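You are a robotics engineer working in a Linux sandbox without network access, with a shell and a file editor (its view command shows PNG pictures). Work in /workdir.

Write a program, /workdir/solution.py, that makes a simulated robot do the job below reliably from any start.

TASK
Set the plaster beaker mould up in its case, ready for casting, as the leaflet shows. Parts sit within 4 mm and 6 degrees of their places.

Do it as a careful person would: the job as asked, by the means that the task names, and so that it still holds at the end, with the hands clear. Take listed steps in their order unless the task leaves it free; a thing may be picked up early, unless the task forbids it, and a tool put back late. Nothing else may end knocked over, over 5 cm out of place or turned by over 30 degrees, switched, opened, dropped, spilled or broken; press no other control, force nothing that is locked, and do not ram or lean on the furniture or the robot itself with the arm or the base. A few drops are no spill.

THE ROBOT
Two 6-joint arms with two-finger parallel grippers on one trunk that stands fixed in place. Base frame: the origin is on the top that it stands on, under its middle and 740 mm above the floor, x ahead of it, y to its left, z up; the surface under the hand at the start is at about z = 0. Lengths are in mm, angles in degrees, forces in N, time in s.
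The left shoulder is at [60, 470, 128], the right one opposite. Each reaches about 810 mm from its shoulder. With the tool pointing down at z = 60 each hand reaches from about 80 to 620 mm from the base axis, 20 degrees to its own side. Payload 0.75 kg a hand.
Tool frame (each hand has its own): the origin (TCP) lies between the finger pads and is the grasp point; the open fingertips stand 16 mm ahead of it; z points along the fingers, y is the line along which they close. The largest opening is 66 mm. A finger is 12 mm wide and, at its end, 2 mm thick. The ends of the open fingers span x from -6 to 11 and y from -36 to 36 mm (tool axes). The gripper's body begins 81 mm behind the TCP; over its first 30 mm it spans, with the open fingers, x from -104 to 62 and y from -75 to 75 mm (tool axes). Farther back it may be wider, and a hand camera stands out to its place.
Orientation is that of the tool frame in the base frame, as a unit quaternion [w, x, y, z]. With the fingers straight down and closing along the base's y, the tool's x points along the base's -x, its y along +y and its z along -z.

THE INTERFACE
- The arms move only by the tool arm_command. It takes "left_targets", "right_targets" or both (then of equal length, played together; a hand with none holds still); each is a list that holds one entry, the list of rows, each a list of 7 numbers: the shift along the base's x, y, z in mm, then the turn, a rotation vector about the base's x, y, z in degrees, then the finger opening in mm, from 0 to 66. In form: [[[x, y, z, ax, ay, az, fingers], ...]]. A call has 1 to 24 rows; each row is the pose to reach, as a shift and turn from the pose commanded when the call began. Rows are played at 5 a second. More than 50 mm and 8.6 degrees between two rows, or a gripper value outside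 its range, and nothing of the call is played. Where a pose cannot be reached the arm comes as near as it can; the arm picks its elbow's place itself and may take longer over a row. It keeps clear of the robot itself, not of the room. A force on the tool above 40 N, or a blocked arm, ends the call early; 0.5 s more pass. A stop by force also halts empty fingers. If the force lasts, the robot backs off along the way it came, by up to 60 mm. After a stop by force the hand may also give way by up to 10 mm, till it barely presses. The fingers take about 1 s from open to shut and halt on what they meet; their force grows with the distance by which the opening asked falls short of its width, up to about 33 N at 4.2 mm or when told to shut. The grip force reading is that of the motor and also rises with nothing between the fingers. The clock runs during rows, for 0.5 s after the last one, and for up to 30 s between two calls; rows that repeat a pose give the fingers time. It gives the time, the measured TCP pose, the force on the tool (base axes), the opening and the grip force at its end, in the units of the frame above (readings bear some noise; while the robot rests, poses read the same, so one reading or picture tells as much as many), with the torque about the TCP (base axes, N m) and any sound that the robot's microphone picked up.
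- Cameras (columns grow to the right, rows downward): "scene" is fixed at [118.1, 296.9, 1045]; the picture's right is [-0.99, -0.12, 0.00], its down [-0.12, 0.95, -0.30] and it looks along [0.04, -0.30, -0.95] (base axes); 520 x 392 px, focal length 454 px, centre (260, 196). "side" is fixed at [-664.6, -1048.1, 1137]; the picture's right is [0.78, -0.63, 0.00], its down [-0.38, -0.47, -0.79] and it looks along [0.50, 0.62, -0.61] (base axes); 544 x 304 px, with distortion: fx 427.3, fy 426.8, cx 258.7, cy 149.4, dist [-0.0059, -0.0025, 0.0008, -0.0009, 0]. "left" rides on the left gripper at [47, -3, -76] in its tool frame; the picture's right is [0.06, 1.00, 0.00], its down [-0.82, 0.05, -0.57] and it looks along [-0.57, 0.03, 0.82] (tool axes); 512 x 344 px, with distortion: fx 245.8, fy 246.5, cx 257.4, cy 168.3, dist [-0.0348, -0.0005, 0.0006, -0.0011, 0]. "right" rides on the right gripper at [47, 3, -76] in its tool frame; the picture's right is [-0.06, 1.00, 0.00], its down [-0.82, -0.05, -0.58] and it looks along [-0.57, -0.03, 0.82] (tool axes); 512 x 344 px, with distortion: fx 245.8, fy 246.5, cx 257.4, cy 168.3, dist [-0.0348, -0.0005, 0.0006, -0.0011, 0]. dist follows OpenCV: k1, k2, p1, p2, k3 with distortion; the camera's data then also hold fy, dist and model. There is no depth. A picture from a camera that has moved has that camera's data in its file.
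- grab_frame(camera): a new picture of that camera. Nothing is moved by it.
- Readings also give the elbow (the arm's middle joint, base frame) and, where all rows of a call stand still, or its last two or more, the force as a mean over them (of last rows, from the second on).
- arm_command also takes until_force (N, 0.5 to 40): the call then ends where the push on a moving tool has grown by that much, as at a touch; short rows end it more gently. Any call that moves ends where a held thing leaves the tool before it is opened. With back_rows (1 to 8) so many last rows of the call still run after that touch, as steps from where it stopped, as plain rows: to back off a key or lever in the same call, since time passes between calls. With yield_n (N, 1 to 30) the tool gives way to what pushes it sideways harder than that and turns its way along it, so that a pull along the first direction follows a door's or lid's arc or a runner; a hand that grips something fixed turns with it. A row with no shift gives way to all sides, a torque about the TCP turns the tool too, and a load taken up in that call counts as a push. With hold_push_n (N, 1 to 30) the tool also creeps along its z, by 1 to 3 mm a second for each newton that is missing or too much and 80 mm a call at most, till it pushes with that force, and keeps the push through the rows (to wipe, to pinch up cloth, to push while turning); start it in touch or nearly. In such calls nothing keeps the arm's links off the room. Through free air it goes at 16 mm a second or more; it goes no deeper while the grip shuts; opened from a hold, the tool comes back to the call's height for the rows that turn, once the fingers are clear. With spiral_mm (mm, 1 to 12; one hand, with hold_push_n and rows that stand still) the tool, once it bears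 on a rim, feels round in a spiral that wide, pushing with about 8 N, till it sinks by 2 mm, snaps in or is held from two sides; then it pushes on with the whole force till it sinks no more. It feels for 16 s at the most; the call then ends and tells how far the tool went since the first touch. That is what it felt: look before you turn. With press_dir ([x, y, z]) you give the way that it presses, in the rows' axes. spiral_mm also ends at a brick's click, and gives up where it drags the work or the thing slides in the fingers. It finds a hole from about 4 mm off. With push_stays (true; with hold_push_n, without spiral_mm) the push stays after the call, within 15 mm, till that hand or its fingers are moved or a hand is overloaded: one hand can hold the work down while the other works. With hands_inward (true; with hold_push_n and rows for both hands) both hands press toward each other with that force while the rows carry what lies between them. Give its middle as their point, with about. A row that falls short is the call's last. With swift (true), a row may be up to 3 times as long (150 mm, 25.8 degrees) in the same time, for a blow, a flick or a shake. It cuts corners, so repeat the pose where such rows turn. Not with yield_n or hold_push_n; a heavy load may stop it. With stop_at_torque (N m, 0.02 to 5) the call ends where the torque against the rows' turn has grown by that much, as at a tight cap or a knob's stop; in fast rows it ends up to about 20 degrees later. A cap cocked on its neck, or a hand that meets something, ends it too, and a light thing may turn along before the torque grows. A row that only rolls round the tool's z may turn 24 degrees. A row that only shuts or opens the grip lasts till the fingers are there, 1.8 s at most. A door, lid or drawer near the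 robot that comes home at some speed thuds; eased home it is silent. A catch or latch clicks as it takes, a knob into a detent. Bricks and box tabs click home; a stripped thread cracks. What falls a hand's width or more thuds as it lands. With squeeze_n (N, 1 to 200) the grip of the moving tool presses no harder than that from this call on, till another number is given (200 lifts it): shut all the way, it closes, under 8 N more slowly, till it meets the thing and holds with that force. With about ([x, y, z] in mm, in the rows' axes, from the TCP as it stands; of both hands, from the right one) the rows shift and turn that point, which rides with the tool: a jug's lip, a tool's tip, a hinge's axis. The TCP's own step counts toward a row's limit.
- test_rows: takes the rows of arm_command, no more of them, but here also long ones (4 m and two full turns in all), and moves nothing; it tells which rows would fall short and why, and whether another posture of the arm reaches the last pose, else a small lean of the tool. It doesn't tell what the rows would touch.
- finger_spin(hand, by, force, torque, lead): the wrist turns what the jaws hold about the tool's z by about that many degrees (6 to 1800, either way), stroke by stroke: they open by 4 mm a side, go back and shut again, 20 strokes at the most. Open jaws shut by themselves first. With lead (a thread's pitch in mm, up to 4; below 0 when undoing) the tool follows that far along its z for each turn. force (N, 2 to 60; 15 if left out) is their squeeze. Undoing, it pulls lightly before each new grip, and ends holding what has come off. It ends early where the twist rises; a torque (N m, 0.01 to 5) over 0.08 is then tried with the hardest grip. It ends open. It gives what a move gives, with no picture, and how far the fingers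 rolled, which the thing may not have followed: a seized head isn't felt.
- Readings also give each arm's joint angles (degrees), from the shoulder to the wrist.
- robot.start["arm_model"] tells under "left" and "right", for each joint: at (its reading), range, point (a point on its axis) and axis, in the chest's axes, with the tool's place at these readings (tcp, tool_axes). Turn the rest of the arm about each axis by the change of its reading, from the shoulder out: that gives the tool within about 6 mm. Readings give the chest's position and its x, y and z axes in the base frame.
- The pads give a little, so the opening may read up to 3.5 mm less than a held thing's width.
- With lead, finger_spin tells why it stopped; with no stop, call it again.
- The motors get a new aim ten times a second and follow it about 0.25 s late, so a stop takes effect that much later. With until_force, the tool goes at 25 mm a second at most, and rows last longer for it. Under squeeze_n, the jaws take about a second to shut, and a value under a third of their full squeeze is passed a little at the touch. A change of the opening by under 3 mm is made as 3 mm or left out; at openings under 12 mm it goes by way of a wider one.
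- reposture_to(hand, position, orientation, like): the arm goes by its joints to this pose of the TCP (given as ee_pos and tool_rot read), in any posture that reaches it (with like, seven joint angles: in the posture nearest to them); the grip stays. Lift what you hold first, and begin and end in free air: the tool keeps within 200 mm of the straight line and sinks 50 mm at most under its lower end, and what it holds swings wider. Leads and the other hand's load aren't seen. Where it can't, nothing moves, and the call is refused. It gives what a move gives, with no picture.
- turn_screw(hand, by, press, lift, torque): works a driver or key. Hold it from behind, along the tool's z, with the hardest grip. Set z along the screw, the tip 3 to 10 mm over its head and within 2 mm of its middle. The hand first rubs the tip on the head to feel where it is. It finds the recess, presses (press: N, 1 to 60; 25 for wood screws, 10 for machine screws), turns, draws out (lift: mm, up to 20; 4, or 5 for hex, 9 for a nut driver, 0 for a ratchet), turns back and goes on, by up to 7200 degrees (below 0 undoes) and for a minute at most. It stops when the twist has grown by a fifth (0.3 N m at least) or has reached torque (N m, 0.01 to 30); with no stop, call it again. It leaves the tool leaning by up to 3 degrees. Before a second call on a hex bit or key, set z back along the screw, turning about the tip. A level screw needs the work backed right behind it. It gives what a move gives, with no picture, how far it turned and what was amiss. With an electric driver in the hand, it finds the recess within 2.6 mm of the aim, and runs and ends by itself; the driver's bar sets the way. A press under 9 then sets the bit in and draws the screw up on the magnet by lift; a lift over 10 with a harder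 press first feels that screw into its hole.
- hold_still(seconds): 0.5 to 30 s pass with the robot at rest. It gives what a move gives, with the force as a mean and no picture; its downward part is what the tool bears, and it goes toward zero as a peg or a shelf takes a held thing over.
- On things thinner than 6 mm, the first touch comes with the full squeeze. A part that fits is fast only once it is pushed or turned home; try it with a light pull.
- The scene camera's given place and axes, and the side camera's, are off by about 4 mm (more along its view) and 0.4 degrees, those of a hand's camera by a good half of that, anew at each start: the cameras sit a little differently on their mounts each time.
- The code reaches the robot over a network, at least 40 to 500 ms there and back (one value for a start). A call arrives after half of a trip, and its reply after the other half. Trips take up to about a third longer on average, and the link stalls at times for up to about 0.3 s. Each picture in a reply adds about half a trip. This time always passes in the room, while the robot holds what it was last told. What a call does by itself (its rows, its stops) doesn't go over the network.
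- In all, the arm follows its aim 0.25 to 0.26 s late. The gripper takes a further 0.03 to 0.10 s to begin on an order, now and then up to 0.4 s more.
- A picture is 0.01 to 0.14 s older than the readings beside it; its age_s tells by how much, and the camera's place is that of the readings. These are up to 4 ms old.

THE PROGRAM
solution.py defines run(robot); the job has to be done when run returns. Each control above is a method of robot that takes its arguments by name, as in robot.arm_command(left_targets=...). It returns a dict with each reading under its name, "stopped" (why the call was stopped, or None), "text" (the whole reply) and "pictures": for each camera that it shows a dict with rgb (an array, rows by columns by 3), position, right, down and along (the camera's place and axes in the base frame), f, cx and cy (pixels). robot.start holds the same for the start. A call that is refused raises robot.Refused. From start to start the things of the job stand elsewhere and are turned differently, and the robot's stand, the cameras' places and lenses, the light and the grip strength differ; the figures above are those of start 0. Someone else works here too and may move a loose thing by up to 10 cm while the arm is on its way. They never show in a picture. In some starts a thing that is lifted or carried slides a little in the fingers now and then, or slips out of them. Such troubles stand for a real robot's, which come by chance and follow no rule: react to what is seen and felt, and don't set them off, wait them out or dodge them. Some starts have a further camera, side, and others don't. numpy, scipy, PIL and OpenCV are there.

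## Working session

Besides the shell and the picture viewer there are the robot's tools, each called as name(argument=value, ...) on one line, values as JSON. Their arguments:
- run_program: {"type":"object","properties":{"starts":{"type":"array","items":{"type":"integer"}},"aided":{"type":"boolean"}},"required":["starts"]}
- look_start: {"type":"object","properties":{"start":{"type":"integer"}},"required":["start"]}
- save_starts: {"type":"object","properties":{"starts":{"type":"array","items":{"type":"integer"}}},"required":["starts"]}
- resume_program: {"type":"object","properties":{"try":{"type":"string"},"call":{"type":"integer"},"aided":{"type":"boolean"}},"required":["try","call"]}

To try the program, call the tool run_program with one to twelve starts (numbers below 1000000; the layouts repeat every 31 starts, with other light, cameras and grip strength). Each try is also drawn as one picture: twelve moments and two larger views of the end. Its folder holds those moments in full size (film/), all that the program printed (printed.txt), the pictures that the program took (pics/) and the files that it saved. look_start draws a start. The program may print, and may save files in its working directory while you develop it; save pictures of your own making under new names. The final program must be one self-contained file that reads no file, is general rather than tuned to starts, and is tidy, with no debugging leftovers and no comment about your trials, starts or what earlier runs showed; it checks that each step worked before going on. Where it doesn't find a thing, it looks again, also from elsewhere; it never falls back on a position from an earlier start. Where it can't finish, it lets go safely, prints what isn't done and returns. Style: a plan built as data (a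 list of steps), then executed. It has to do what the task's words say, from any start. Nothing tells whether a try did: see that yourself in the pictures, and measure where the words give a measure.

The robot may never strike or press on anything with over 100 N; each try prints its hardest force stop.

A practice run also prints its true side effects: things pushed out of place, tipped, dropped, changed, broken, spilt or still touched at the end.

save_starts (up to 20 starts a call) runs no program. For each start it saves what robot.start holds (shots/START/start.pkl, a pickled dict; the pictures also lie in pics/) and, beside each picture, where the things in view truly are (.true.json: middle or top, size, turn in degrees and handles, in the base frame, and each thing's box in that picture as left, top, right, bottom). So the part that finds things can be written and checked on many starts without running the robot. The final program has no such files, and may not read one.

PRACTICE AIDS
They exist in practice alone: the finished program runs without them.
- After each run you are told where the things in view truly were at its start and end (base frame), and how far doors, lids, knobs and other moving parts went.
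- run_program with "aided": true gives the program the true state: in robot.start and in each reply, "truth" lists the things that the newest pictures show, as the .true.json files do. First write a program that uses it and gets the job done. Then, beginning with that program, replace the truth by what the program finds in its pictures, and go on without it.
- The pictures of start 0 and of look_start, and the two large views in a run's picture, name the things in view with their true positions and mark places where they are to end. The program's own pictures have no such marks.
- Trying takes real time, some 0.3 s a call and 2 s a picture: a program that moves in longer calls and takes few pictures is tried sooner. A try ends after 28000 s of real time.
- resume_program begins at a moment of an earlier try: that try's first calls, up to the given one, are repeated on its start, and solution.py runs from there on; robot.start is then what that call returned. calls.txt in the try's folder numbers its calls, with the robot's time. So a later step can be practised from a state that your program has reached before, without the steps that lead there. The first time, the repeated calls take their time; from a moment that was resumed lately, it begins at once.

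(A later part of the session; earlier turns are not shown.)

View /workdir/runs/004_start0/film.png

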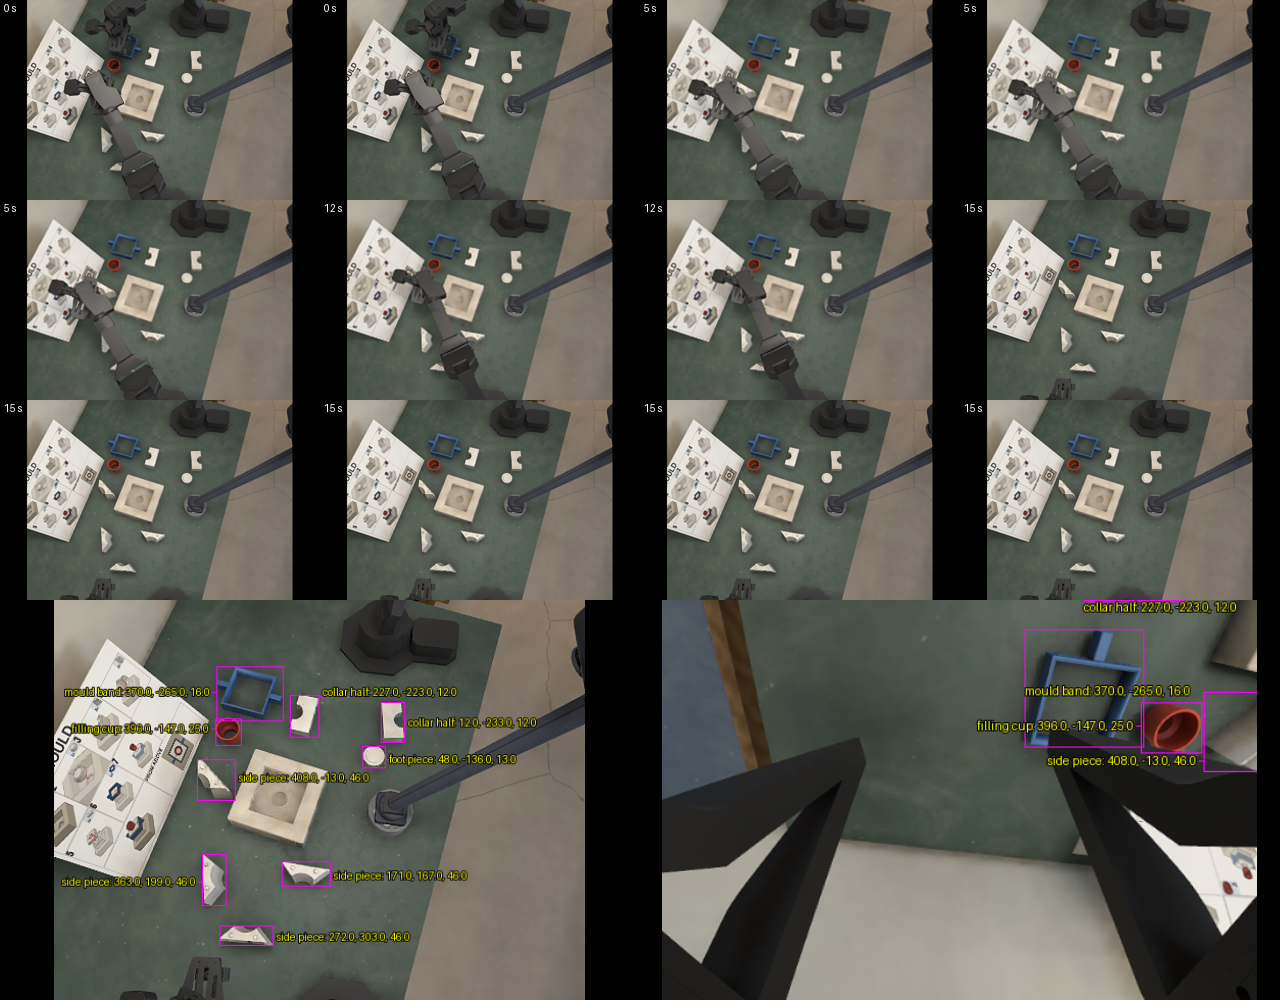

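```bash
cd /workdir; python3 -c "
import cv2, numpy as np,glob
fs=sorted(glob.glob('runs/004_start0/pics/0*_left.png'))[1:]
ims=[cv2.resize(cv2.imread(f)[::-1,::-1],None,fx=1.6,fy=1.6,interpolation=cv2.INTER_CUBIC) for f in fs]
cv2.imwrite('w/a.png',np.vstack([np.hstack(ims[r*2:r*2+2]) for r in range(3)]))
"
```

```text
(no output)
```

View /workdir/w/a.png

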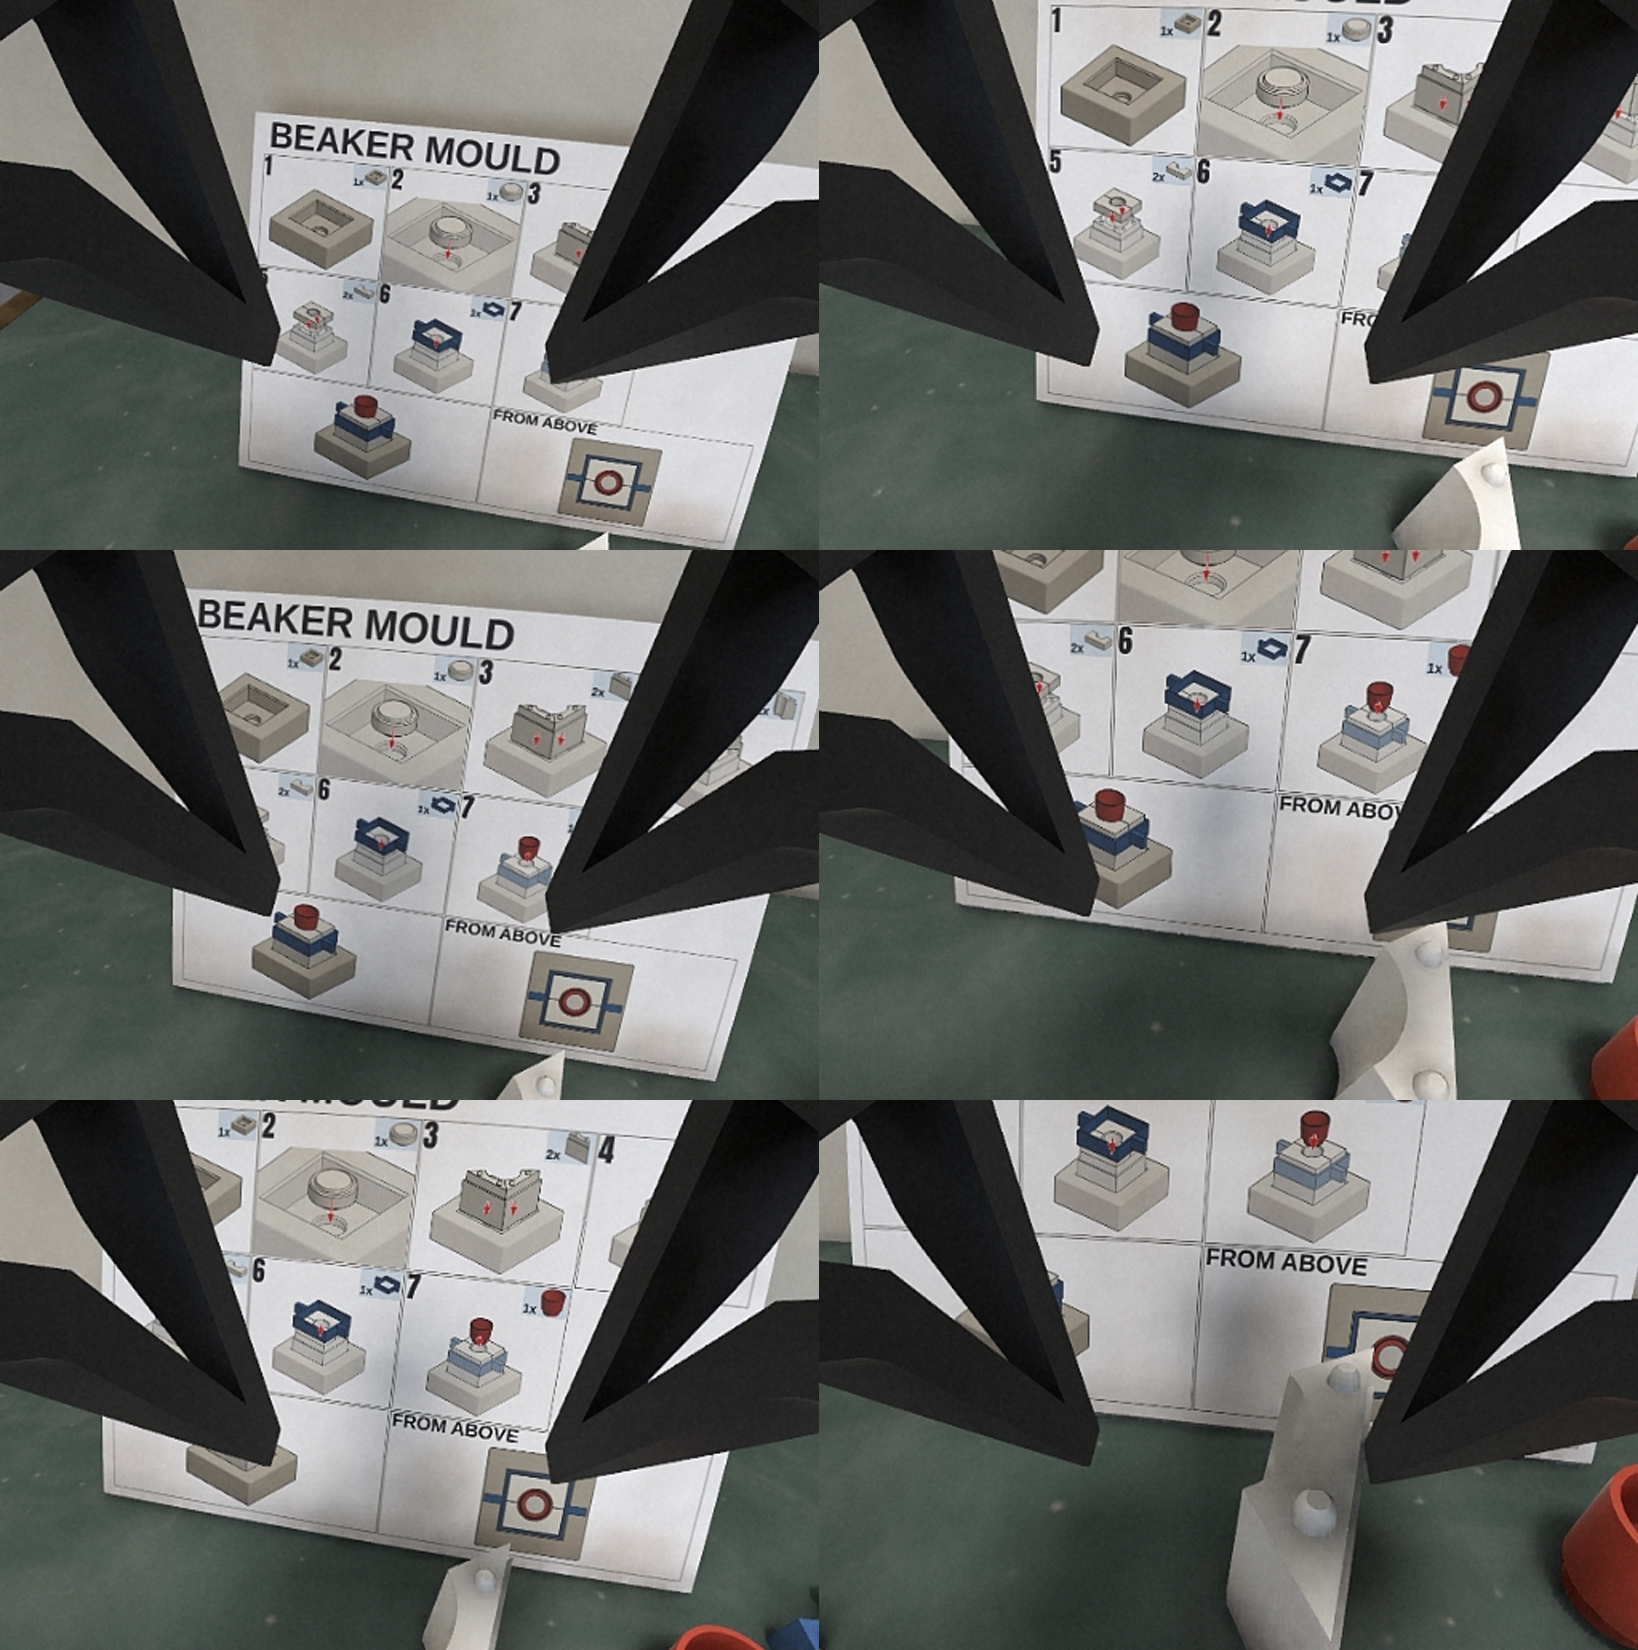

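```bash
cd /workdir; cat > w/base.py <<'E'
import numpy as np, cv2, pickle, os, sys
from scipy.spatial.transform import Rotation as Rot

def q2R(q): return Rot.from_quat([q[1],q[2],q[3],q[0]]).as_matrix()
def R2q(R):
    q=Rot.from_matrix(R).as_quat(); return [float(q[3]),float(q[0]),float(q[1]),float(q[2])]
DOWN=np.diag([-1.,1,-1])
def Rz(a):
    c,s=np.cos(np.radians(a)),np.sin(np.radians(a)); return np.array([[c,-s,0],[s,c,0],[0,0,1.]])
def Ry(a):
    c,s=np.cos(np.radians(a)),np.sin(np.radians(a)); return np.array([[c,0,s],[0,1.,0],[-s,0,c]])
def Rx(a):
    c,s=np.cos(np.radians(a)),np.sin(np.radians(a)); return np.array([[1.,0,0],[0,c,-s],[0,s,c]])
SH={'left':np.array([60.,470,128]),'right':np.array([60.,-470,128])}
SG={'left':np.array([-1.,1,1,-1,1,-1]),'right':np.array([1.,1,1,1,1,1])}
LO=np.array([-175,-104,2,-175,-105,-175.]); HI=np.array([175,70,178,175,126,175.])
def joints(r,h):
    j=r[h+'_joint angles']; return np.array([j[0],j[1],j[3],j[4],j[5],j[6]])*SG[h]
def fk(h,q,full=False):
    R1=Rz(q[0]); R2=R1@Ry(q[1]); e=SH[h]+R2@[60,0,300]; R3=R2@Ry(q[2]); w=e+R3@[0,0,300]
    R4=R3@Rz(q[3]); R5=R4@Ry(q[4]); R6=R5@Rz(q[5]); p=w+R6@[0,0,199.8]
    if full: return p,R6,[SH[h],SH[h],e,w,w,w],[R1[:,2],R2[:,1],R3[:,1],R4[:,2],R5[:,1],R6[:,2]]
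    return p,R6
def jac(h,q):
    p,R,P,A=fk(h,q,True)
    return np.array([np.r_[np.cross(a,p-o),a] for o,a in zip(P,A)]).T
def ik(h,p,R):
    w=p-R[:,2]*199.8-SH[h]
    q1=np.degrees(np.arctan2(w[1],w[0])); r=np.hypot(w[0],w[1]); d=np.hypot(r,w[2]); a=np.hypot(60,300); b=300
    c=(d*d-a*a-b*b)/(2*a*b)
    if abs(c)>=1: return None
    g=np.arccos(c); q2=np.degrees(np.arctan2(r,w[2])-np.arctan2(b*np.sin(g),a+b*np.cos(g)))-11.3099; q3=np.degrees(g)+11.3099
    M=(Rz(q1)@Ry(q2+q3)).T@R
    q5=np.degrees(np.arccos(np.clip(M[2,2],-1,1))); q4=np.degrees(np.arctan2(M[1,2],M[0,2])); q6=np.degrees(np.arctan2(M[2,1],-M[2,0]))
    return np.array([q1,q2,q3,q4,q5,q6])
def ok(h,p,R,m=4):
    q=ik(h,np.array(p,float),R)
    return q is not None and (q>LO+m).all() and (q<HI-m).all() and q[2]>22 and abs(q[3])<100 and q[4]>10
CAMR={'left':None}
class Bot:
    def __init__(s,robot):
        s.r=robot; s.last=robot.start
        s.cmd={h:[np.array(robot.start[h+'_ee_pos'],float),q2R(robot.start[h+'_tool_rot']),66.] for h in('left','right')}
        s.log=[]; s.mlog=[]
    def send(s,h,path,w,**kw):
        while path:
            part,path=path[:24],path[24:]
            p0,R0,_=s.cmd[h]
            rows=[[float(x) for x in (*(p-p0),*Rot.from_matrix(R@R0.T).as_rotvec(degrees=True),w)] for p,R in part]
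            s.last=s.r.arm_command(**{h+'_targets':[rows]},**kw)
            s.cmd[h]=[part[-1][0],part[-1][1],w]
            s.mlog.append((h,part,w,kw,{k:v for k,v in s.last.items() if k!='pictures'}))
            if 'reach' in s.last['text'] or s.last['stopped']: print('!!!',s.last['text']); raise SystemExit
    def move(s,h,p=None,R=None,w=None,step=40,astep=8,hold=0,**kw):
        p0,R0,w0=s.cmd[h]
        p=p0 if p is None else np.array(p,float); R=R0 if R is None else R; w=w0 if w is None else w
        q0,q1=ik(h,p0,R0),ik(h,p,R)
        n=int(max(1,np.ceil(np.linalg.norm(p-p0)/step)))
        while True:
            path=[fk(h,q0+(q1-q0)*(i+1)/n) for i in range(n)]
            pp=[(p0,R0)]+path
            if all(np.linalg.norm(a[0]-b[0])<=step and Rot.from_matrix(a[1]@b[1].T).magnitude()<np.radians(astep) for a,b in zip(pp,pp[1:])): break
            n+=1
        s.send(h,path+[path[-1]]*hold,w,**kw)
        return s.last
    def pic(s,c,tag=''):
        r=s.r.grab_frame(camera=c); s.log.append((tag,c,r,{k:v for k,v in s.last.items() if k!='pictures'})); return r
    def save(s): pickle.dump((s.log,s.mlog),open('log.pkl','wb'))
E
cat > w/t1.py <<'E'
exec(open('w/base.py').read())
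for i in (0,5,11):
  s=pickle.load(open(f'shots/{i}/start.pkl','rb'))
  for h in('left','right'):
    q=joints(s,h); p,R=fk(h,q); print(q,p-s[h+'_ee_pos'],Rot.from_matrix(R@q2R(s[h+'_tool_rot']).T).as_rotvec(degrees=True), ik(h,p,R)-q)
    c=s['pictures'][h]; Rt=q2R(s[h+'_tool_rot']); print('  cam',np.round(R.T@(c['position']-s[h+'_ee_pos']),2),np.round(R.T@np.array([c['right'],c['down'],c['along']]).T,4).T.tolist(),c['f'],c['cx'],c['cy'],c['dist'])
log=pickle.load(open('runs/004_start0/log.pkl','rb'))
for _,c,r,l in log[:-1]:
    h='left';q=joints(l,h); p,R=fk(h,q); print(q,p-l[h+'_ee_pos'],Rot.from_matrix(R@q2R(l[h+'_tool_rot']).T).as_rotvec(degrees=True))
E
python3 w/t1.py
```

```text
[-53.6  27.   51.2  -0.  102.8 -53.6] [ 0.24063963 -0.0128083  -0.65822667] [0.1173574  0.13505912 0.00034093] [ 0.00000000e+00  3.24740202e-05 -3.24740202e-05  1.40372305e-15
  1.42108547e-14  7.10542736e-15]
  cam [ 48.6   -2.22 -76.54] [[0.0597, 0.9983, 0.002], [-0.8162, 0.0498, -0.5756], [-0.5747, 0.0327, 0.8177]] 245.8 257.4 168.3 [-0.0348 -0.0005  0.0006 -0.0011  0.    ]
[51.  11.7 74.   0.  94.9 50.8] [-0.09187505  0.60006792 -0.29582133] [-0.0072448   0.14955698  0.08482412] [ 7.10542736e-15  3.24740202e-05 -3.24740202e-05 -8.08619316e-17
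  0.00000000e+00  7.10542736e-15]
  cam [ 47.6    1.24 -76.6 ] [[-0.0615, 0.9981, 0.0009], [-0.8163, -0.0498, -0.5755], [-0.5744, -0.036, 0.8178]] 245.8 257.4 168.3 [-0.0348 -0.0005  0.0006 -0.0011  0.    ]
[-30.2   1.6  81.   -0.   98.2 -30.1] [ 0.08776123 -0.42883813 -0.33410914] [-0.05714424  0.00463267 -0.09963877] [ 0.00000000e+00  3.24740202e-05 -3.24740202e-05  8.45785216e-17
  1.42108547e-14 -1.06581410e-14]
  cam [ 48.42  -2.85 -76.34] [[0.0622, 0.998, 0.002], [-0.8165, 0.052, -0.575], [-0.574, 0.034, 0.8182]] 245.8 257.4 168.3 [-0.0348 -0.0005  0.0006 -0.0011  0.    ]
[ 54.2  30.4  45.2   0.  105.2  54.1] [ 0.31676241  0.11316929 -0.18148323] [-0.07556051  0.01002483 -0.01433977] [ 0.00000000e+00  3.24740202e-05 -3.24740202e-05 -3.06794938e-15
 -1.42108547e-14 -7.10542736e-15]
  cam [ 47.42   1.72 -76.44] [[-0.0585, 0.9983, 0.0015], [-0.8169, -0.047, -0.5749], [-0.5738, -0.0349, 0.8183]] 245.8 257.4 168.3 [-0.0348 -0.0005  0.0006 -0.0011  0.    ]
[-0.000e+00 -1.150e+01  8.040e+01 -0.000e+00  1.116e+02  1.000e-01] [0.32760061 0.         0.24613766] [-0.00033633  0.04163661  0.01459301] [ 0.00000000e+00  3.24740202e-05 -3.24740202e-05  0.00000000e+00
 -1.42108547e-14 -1.38777878e-17]
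  cam [ 48.16  -2.58 -76.38] [[0.0603, 0.9982, -0.0004], [-0.8147, 0.0491, -0.5777], [-0.5767, 0.0351, 0.8162]] 245.8 257.4 168.3 [-0.0348 -0.0005  0.0006 -0.0011  0.    ]
[ 0.1 -4.  99.2  0.1 85.4  0.1] [ 0.09886769  0.13332499 -0.42391331] [-0.01542816  0.25630897  0.10635218] [-4.31599201e-15  3.24740202e-05 -3.24740202e-05 -4.16333634e-17
  0.00000000e+00 -4.34374758e-15]
  cam [ 47.8    1.42 -76.5 ] [[-0.0611, 0.9981, -0.0009], [-0.8134, -0.0503, -0.5795], [-0.5785, -0.0347, 0.815]] 245.8 257.4 168.3 [-0.0348 -0.0005  0.0006 -0.0011  0.    ]
[-48.2  40.4  14.3   8.7 114.1 -34.4] [ 0.27237311 -0.17157539 -0.25056201] [0.0336571  0.04060762 0.01013839]
[-48.7  27.   57.5   8.3  86.5 -39. ] [-0.01232396 -0.75484924 -0.1446501 ] [ 0.01045097  0.04826157 -0.09355969]
[-51.5  45.9  14.2   9.2 109.2 -38.5] [ 0.25194417 -0.01843534 -1.08931168] [ 0.10735205  0.06878446 -0.01823124]
[-52.4  33.7  55.    9.   83.  -43.3] [ 0.5570403  -0.13319593 -0.06457597] [ 0.02523842  0.05275263 -0.08711926]
[-54.7  50.3  15.7   9.6 104.  -42.4] [-0.00533632 -0.16585068 -0.89705836] [ 0.1591678   0.12352114 -0.01543112]
[-55.9  41.9  50.8   9.7  79.9 -47.5] [ 0.21165661 -0.16160922 -0.23526376] [ 0.07418768  0.01791701 -0.01802934]
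```

```bash
cd /workdir; cat w/base.py > solution.py; cat >> solution.py <<'E'
CP=np.array([47.,0,-76]); 
def look(tgt,yaw,tilt,dist,ang=25):
    R=Rz(yaw)@Ry(-tilt)@DOWN
    d=np.array([-np.sin(np.radians(ang)),0,np.cos(np.radians(ang))])
    return np.array(tgt)-R@(CP+d*dist),R
def run(robot):
    b=Bot(robot)
    L=[t for t in robot.start['truth'] if t['name']=='leaflet'][0]
    a=L['yaw']+90; c=np.array([*L['centre'][:2],0]); Rl=Rz(a)
    b.move('right',[300,-420,300],DOWN)
    b.move('left',[300,300,300],DOWN)
    for h,us in (('left',(150,50)),('right',(-50,-150))):
      for u in us:
        for s in (220,140,60):
            tgt=c+Rl@[-96+s*0.454,u,s*0.89]
            p,R=look(tgt,a,30,150 if s>100 else 190,33)
            if not ok(h,p,R): print('skip',h,u,s,p); continue
            b.move(h,p,R); b.pic(h,f'{u},{s}')
      b.move(h,b.cmd[h][0]+[-40,0,80]);b.move(h,[300,SH[h][1]*0.8,300],DOWN)
    b.save()
E
```

```text
(no output)
```

run_program(starts=[9], aided=true)

```text
start 9: the program ran to its end; ended at 32 s after 28 calls; force stops 0; side effects: none; picture: runs/005_start9/film.png
truly, at the start (base frame, mm): foot piece middle [79.0, 319.0, 13.0], turned -49.0 degrees; side piece middle [419.0, 213.0, 46.0], turned 70.0 degrees; side piece middle [292.0, 239.0, 46.0], turned 13.0 degrees; side piece middle [114.0, 171.0, 46.0], turned 174.0 degrees; side piece middle [246.0, 144.0, 46.0], turned 168.0 degrees; collar half middle [249.0, -181.0, 12.0], turned 158.0 degrees; collar half middle [43.0, -298.0, 12.0], turned -32.0 degrees; mould band middle [274.0, -389.0, 16.0], turned -21.0 degrees; filling cup middle [350.0, -22.0, 25.0], turned -37.0 degrees; leaflet middle [505.0, -77.0, 133.0], turned -100.0 degrees;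 mould case middle [182.0, -14.0, 31.0], turned -102.0 degrees
truly, at the end (base frame, mm): foot piece middle [79.0, 319.0, 13.0], turned -49.0 degrees; side piece middle [419.0, 213.0, 46.0], turned 70.0 degrees; side piece middle [292.0, 239.0, 46.0], turned 13.0 degrees; side piece middle [114.0, 171.0, 46.0], turned 174.0 degrees; side piece middle [246.0, 144.0, 46.0], turned 168.0 degrees; collar half middle [249.0, -181.0, 12.0], turned 158.0 degrees; collar half middle [43.0, -298.0, 12.0], turned -32.0 degrees; mould band middle [274.0, -389.0, 16.0], turned -21.0 degrees; filling cup middle [350.0, -22.0, 25.0], turned -37.0 degrees; leaflet middle [505.0, -77.0, 133.0], turned -100.0 degrees
skip left 50 220 [463.39045863 -18.89178461 221.58064427]
```

```bash
cd /workdir; cat > w/sheet.py <<'E'
import cv2, numpy as np,glob,sys
def sheet(ims,cols,out,s=1.0):
    h=max(i.shape[0] for i in ims); w=max(i.shape[1] for i in ims)
    ims=[cv2.copyMakeBorder(i,0,h-i.shape[0],0,w-i.shape[1],cv2.BORDER_CONSTANT) for i in ims]
    while len(ims)%cols: ims.append(ims[0]*0)
    im=np.vstack([np.hstack(ims[r:r+cols]) for r in range(0,len(ims),cols)])
    cv2.imwrite(out,cv2.resize(im,None,fx=s,fy=s,interpolation=cv2.INTER_CUBIC if s>1 else cv2.INTER_AREA))
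E
python3 -c "
exec(open('w/sheet.py').read())
fs=[f for f in sorted(glob.glob('runs/005_start9/pics/0*.png')) if '/000' not in f]
print(fs)
sheet([cv2.imread(f)[::-1,::-1][:,100:420] for f in fs],4,'w/a.png',1.5)
"
```

```text
['runs/005_start9/pics/005_left.png', 'runs/005_start9/pics/007_left.png', 'runs/005_start9/pics/009_left.png', 'runs/005_start9/pics/011_left.png', 'runs/005_start9/pics/014_left.png', 'runs/005_start9/pics/019_right.png', 'runs/005_start9/pics/021_right.png', 'runs/005_start9/pics/023_right.png', 'runs/005_start9/pics/025_right.png', 'runs/005_start9/pics/028_right.png', 'runs/005_start9/pics/030_right.png']
```

View /workdir/w/a.png

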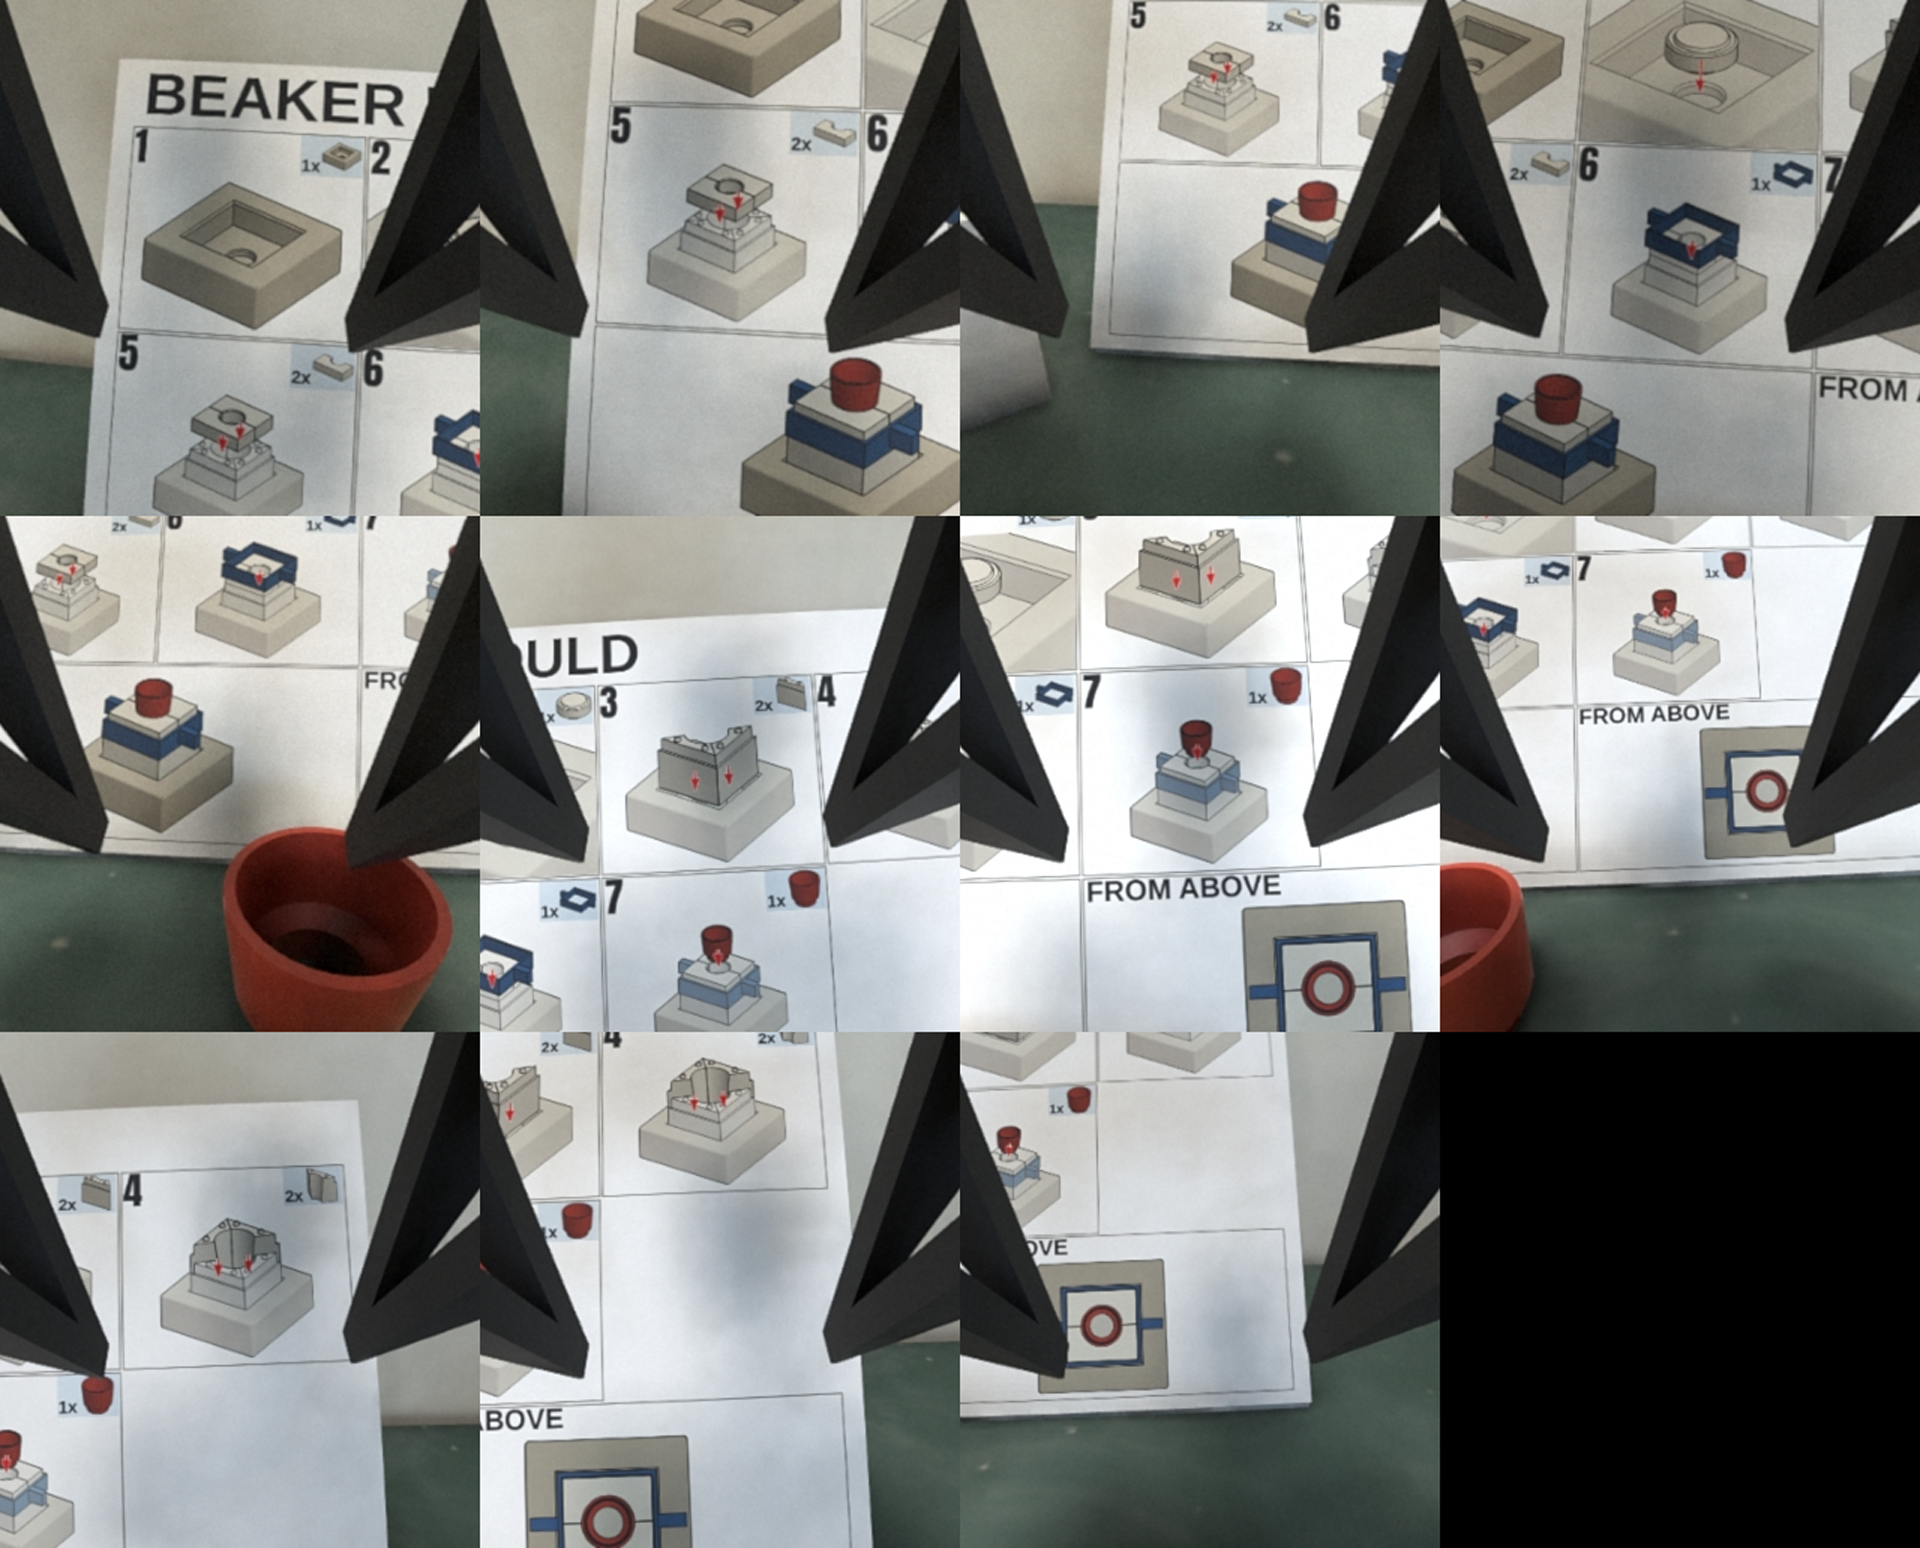

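```bash
cd /workdir; cat w/base.py > solution.py; cat >> solution.py <<'E'
CP=np.array([47.,0,-76]); 
def look(tgt,yaw,tilt,dist,ang=15):
    R=Rz(yaw)@Ry(-tilt)@DOWN
    d=np.array([-np.sin(np.radians(ang)),0,np.cos(np.radians(ang))])
    return np.array(tgt)-R@(CP+d*dist),R
def run(robot):
    b=Bot(robot)
    T=robot.start['truth']
    def near(n,xy): return min([t for t in T if t['name']==n],key=lambda t:np.hypot(t['centre'][0]-xy[0],t['centre'][1]-xy[1]))
    b.move('right',[300,-420,260],DOWN)
    b.move('left',[300,300,260],DOWN)
    def views(h,t,lst,zsafe):
        for yaw,tilt,dist,z in lst:
            p,R=look([*t['centre'][:2],z],yaw,tilt,dist)
            if not ok(h,p,R) or p[2]<zsafe: print('skip',t['name'],yaw,tilt,p); continue
            b.move(h,p+[0,0,60],R); b.move(h,p,R); b.pic(h,(t['name'],t['centre'],t['yaw'])); b.move(h,p+[0,0,60],R)
    views('left',near('side piece',(309,383)),[(y,t,d,z) for y in(55,10,-35,-125,-170,145) for t,d,z in((0,150,80),(30,210,60))],122)
    views('left',near('foot piece',(0,0)),[(y,0,130,20) for y in(-45,)]+[(-10,35,150,20)],50)
    b.move('left',[300,300,260],DOWN)
    views('left',near('filling cup',(0,0)),[(-30,0,150,45),(0,0,150,45)],50)
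    b.move('left',[300,300,260],DOWN)
    views('right',near('mould case',(0,0)),[(y,t,d,40) for y in(0,45,90) for t,d in((0,150),(0,200),(20,190))],90)
    views('right',near('collar half',(163,-213)),[(y,t,d,15) for y in(59,149,-31) for t,d in((0,135),(30,170))],50)
    views('right',near('mould band',(163,-213)),[(y,t,d,20) for y in(41,0,-49) for t,d in((0,170),(30,190))],60)
    b.move('right',[300,-420,260],DOWN)
    b.pic('scene')
    b.save()
E
```

```text
(no output)
```

run_program(starts=[20], aided=true)

```text
start 20: the program ran to its end; ended at 186 s after 155 calls; force stops 0; side effects: none; picture: runs/006_start20/film.png
truly, at the start (base frame, mm): foot piece middle [119.0, 165.0, 13.0], turned 102.0 degrees; side piece middle [309.0, 383.0, 46.0], turned 55.0 degrees; side piece middle [270.0, 151.0, 46.0], turned 174.0 degrees; side piece middle [395.0, 229.0, 46.0], turned -52.0 degrees; side piece middle [159.0, 349.0, 46.0], turned 69.0 degrees; collar half middle [163.0, -213.0, 12.0], turned 59.0 degrees; collar half middle [240.0, -338.0, 12.0], turned -38.0 degrees; mould band middle [410.0, -278.0, 16.0], turned -139.0 degrees; filling cup middle [406.0, 112.0, 25.0], turned -75.0 degrees; mould case middle [312.0, -27.0, 31.0], turned -92.0 degrees; leaflet middle [651.0, -15.0, 133.0], turned -92.0 degrees
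truly, at the end (base frame, mm): foot piece middle [119.0, 165.0, 13.0], turned 102.0 degrees; side piece middle [309.0, 383.0, 46.0], turned 55.0 degrees; side piece middle [270.0, 151.0, 46.0], turned 174.0 degrees; side piece middle [395.0, 229.0, 46.0], turned -52.0 degrees; side piece middle [159.0, 349.0, 46.0], turned 69.0 degrees; collar half middle [163.0, -213.0, 12.0], turned 59.0 degrees; collar half middle [240.0, -338.0, 12.0], turned -38.0 degrees; mould band middle [410.0, -278.0, 16.0], turned -139.0 degrees; filling cup middle [406.0, 112.0, 25.0], turned -75.0 degrees; mould case middle [312.0, -27.0, 31.0], turned -92.0 degrees
```

```bash
cd /workdir; cat runs/006_start20/printed.txt; python3 -c "
exec(open('w/sheet.py').read())
import pickle
log,ml=pickle.load(open('runs/006_start20/log.pkl','rb'))
ims=[r['pictures'][c]['rgb'][...,::-1] for t,c,r,l in log]
for i,(t,c,r,l) in enumerate(log): print(i,t,c)
sheet([i[:220,110:410] for i in ims[:12]],4,'w/a.png',1.6)
sheet([i[:260,90:430] for i in ims[12:25]],4,'w/b.png',1.4)
sheet([i[:260,90:430] for i in ims[25:-1]],4,'w/c.png',1.4)
"
```

```text
0 ('side piece', [309.0, 383.0, 46.0], 55.0) left
1 ('side piece', [309.0, 383.0, 46.0], 55.0) left
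2 ('side piece', [309.0, 383.0, 46.0], 55.0) left
3 ('side piece', [309.0, 383.0, 46.0], 55.0) left
4 ('side piece', [309.0, 383.0, 46.0], 55.0) left
5 ('side piece', [309.0, 383.0, 46.0], 55.0) left
6 ('side piece', [309.0, 383.0, 46.0], 55.0) left
7 ('side piece', [309.0, 383.0, 46.0], 55.0) left
8 ('side piece', [309.0, 383.0, 46.0], 55.0) left
9 ('side piece', [309.0, 383.0, 46.0], 55.0) left
10 ('side piece', [309.0, 383.0, 46.0], 55.0) left
11 ('side piece', [309.0, 383.0, 46.0], 55.0) left
12 ('foot piece', [119.0, 165.0, 13.0], 102.0) left
13 ('foot piece', [119.0, 165.0, 13.0], 102.0) left
14 ('filling cup', [406.0, 112.0, 25.0], -75.0) left
15 ('filling cup', [406.0, 112.0, 25.0], -75.0) left
16 ('mould case', [312.0, -27.0, 31.0], -92.0) right
17 ('mould case', [312.0, -27.0, 31.0], -92.0) right
18 ('mould case', [312.0, -27.0, 31.0], -92.0) right
19 ('mould case', [312.0, -27.0, 31.0], -92.0) right
20 ('mould case', [312.0, -27.0, 31.0], -92.0) right
21 ('mould case', [312.0, -27.0, 31.0], -92.0) right
22 ('mould case', [312.0, -27.0, 31.0], -92.0) right
23 ('mould case', [312.0, -27.0, 31.0], -92.0) right
24 ('mould case', [312.0, -27.0, 31.0], -92.0) right
25 ('collar half', [163.0, -213.0, 12.0], 59.0) right
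26 ('collar half', [163.0, -213.0, 12.0], 59.0) right
27 ('collar half', [163.0, -213.0, 12.0], 59.0) right
28 ('collar half', [163.0, -213.0, 12.0], 59.0) right
29 ('collar half', [163.0, -213.0, 12.0], 59.0) right
30 ('collar half', [163.0, -213.0, 12.0], 59.0) right
31 ('mould band', [410.0, -278.0, 16.0], -139.0) right
32 ('mould band', [410.0, -278.0, 16.0], -139.0) right
33 ('mould band', [410.0, -278.0, 16.0], -139.0) right
34 ('mould band', [410.0, -278.0, 16.0], -139.0) right
35 ('mould band', [410.0, -278.0, 16.0], -139.0) right
36 ('mould band', [410.0, -278.0, 16.0], -139.0) right
37  scene
```

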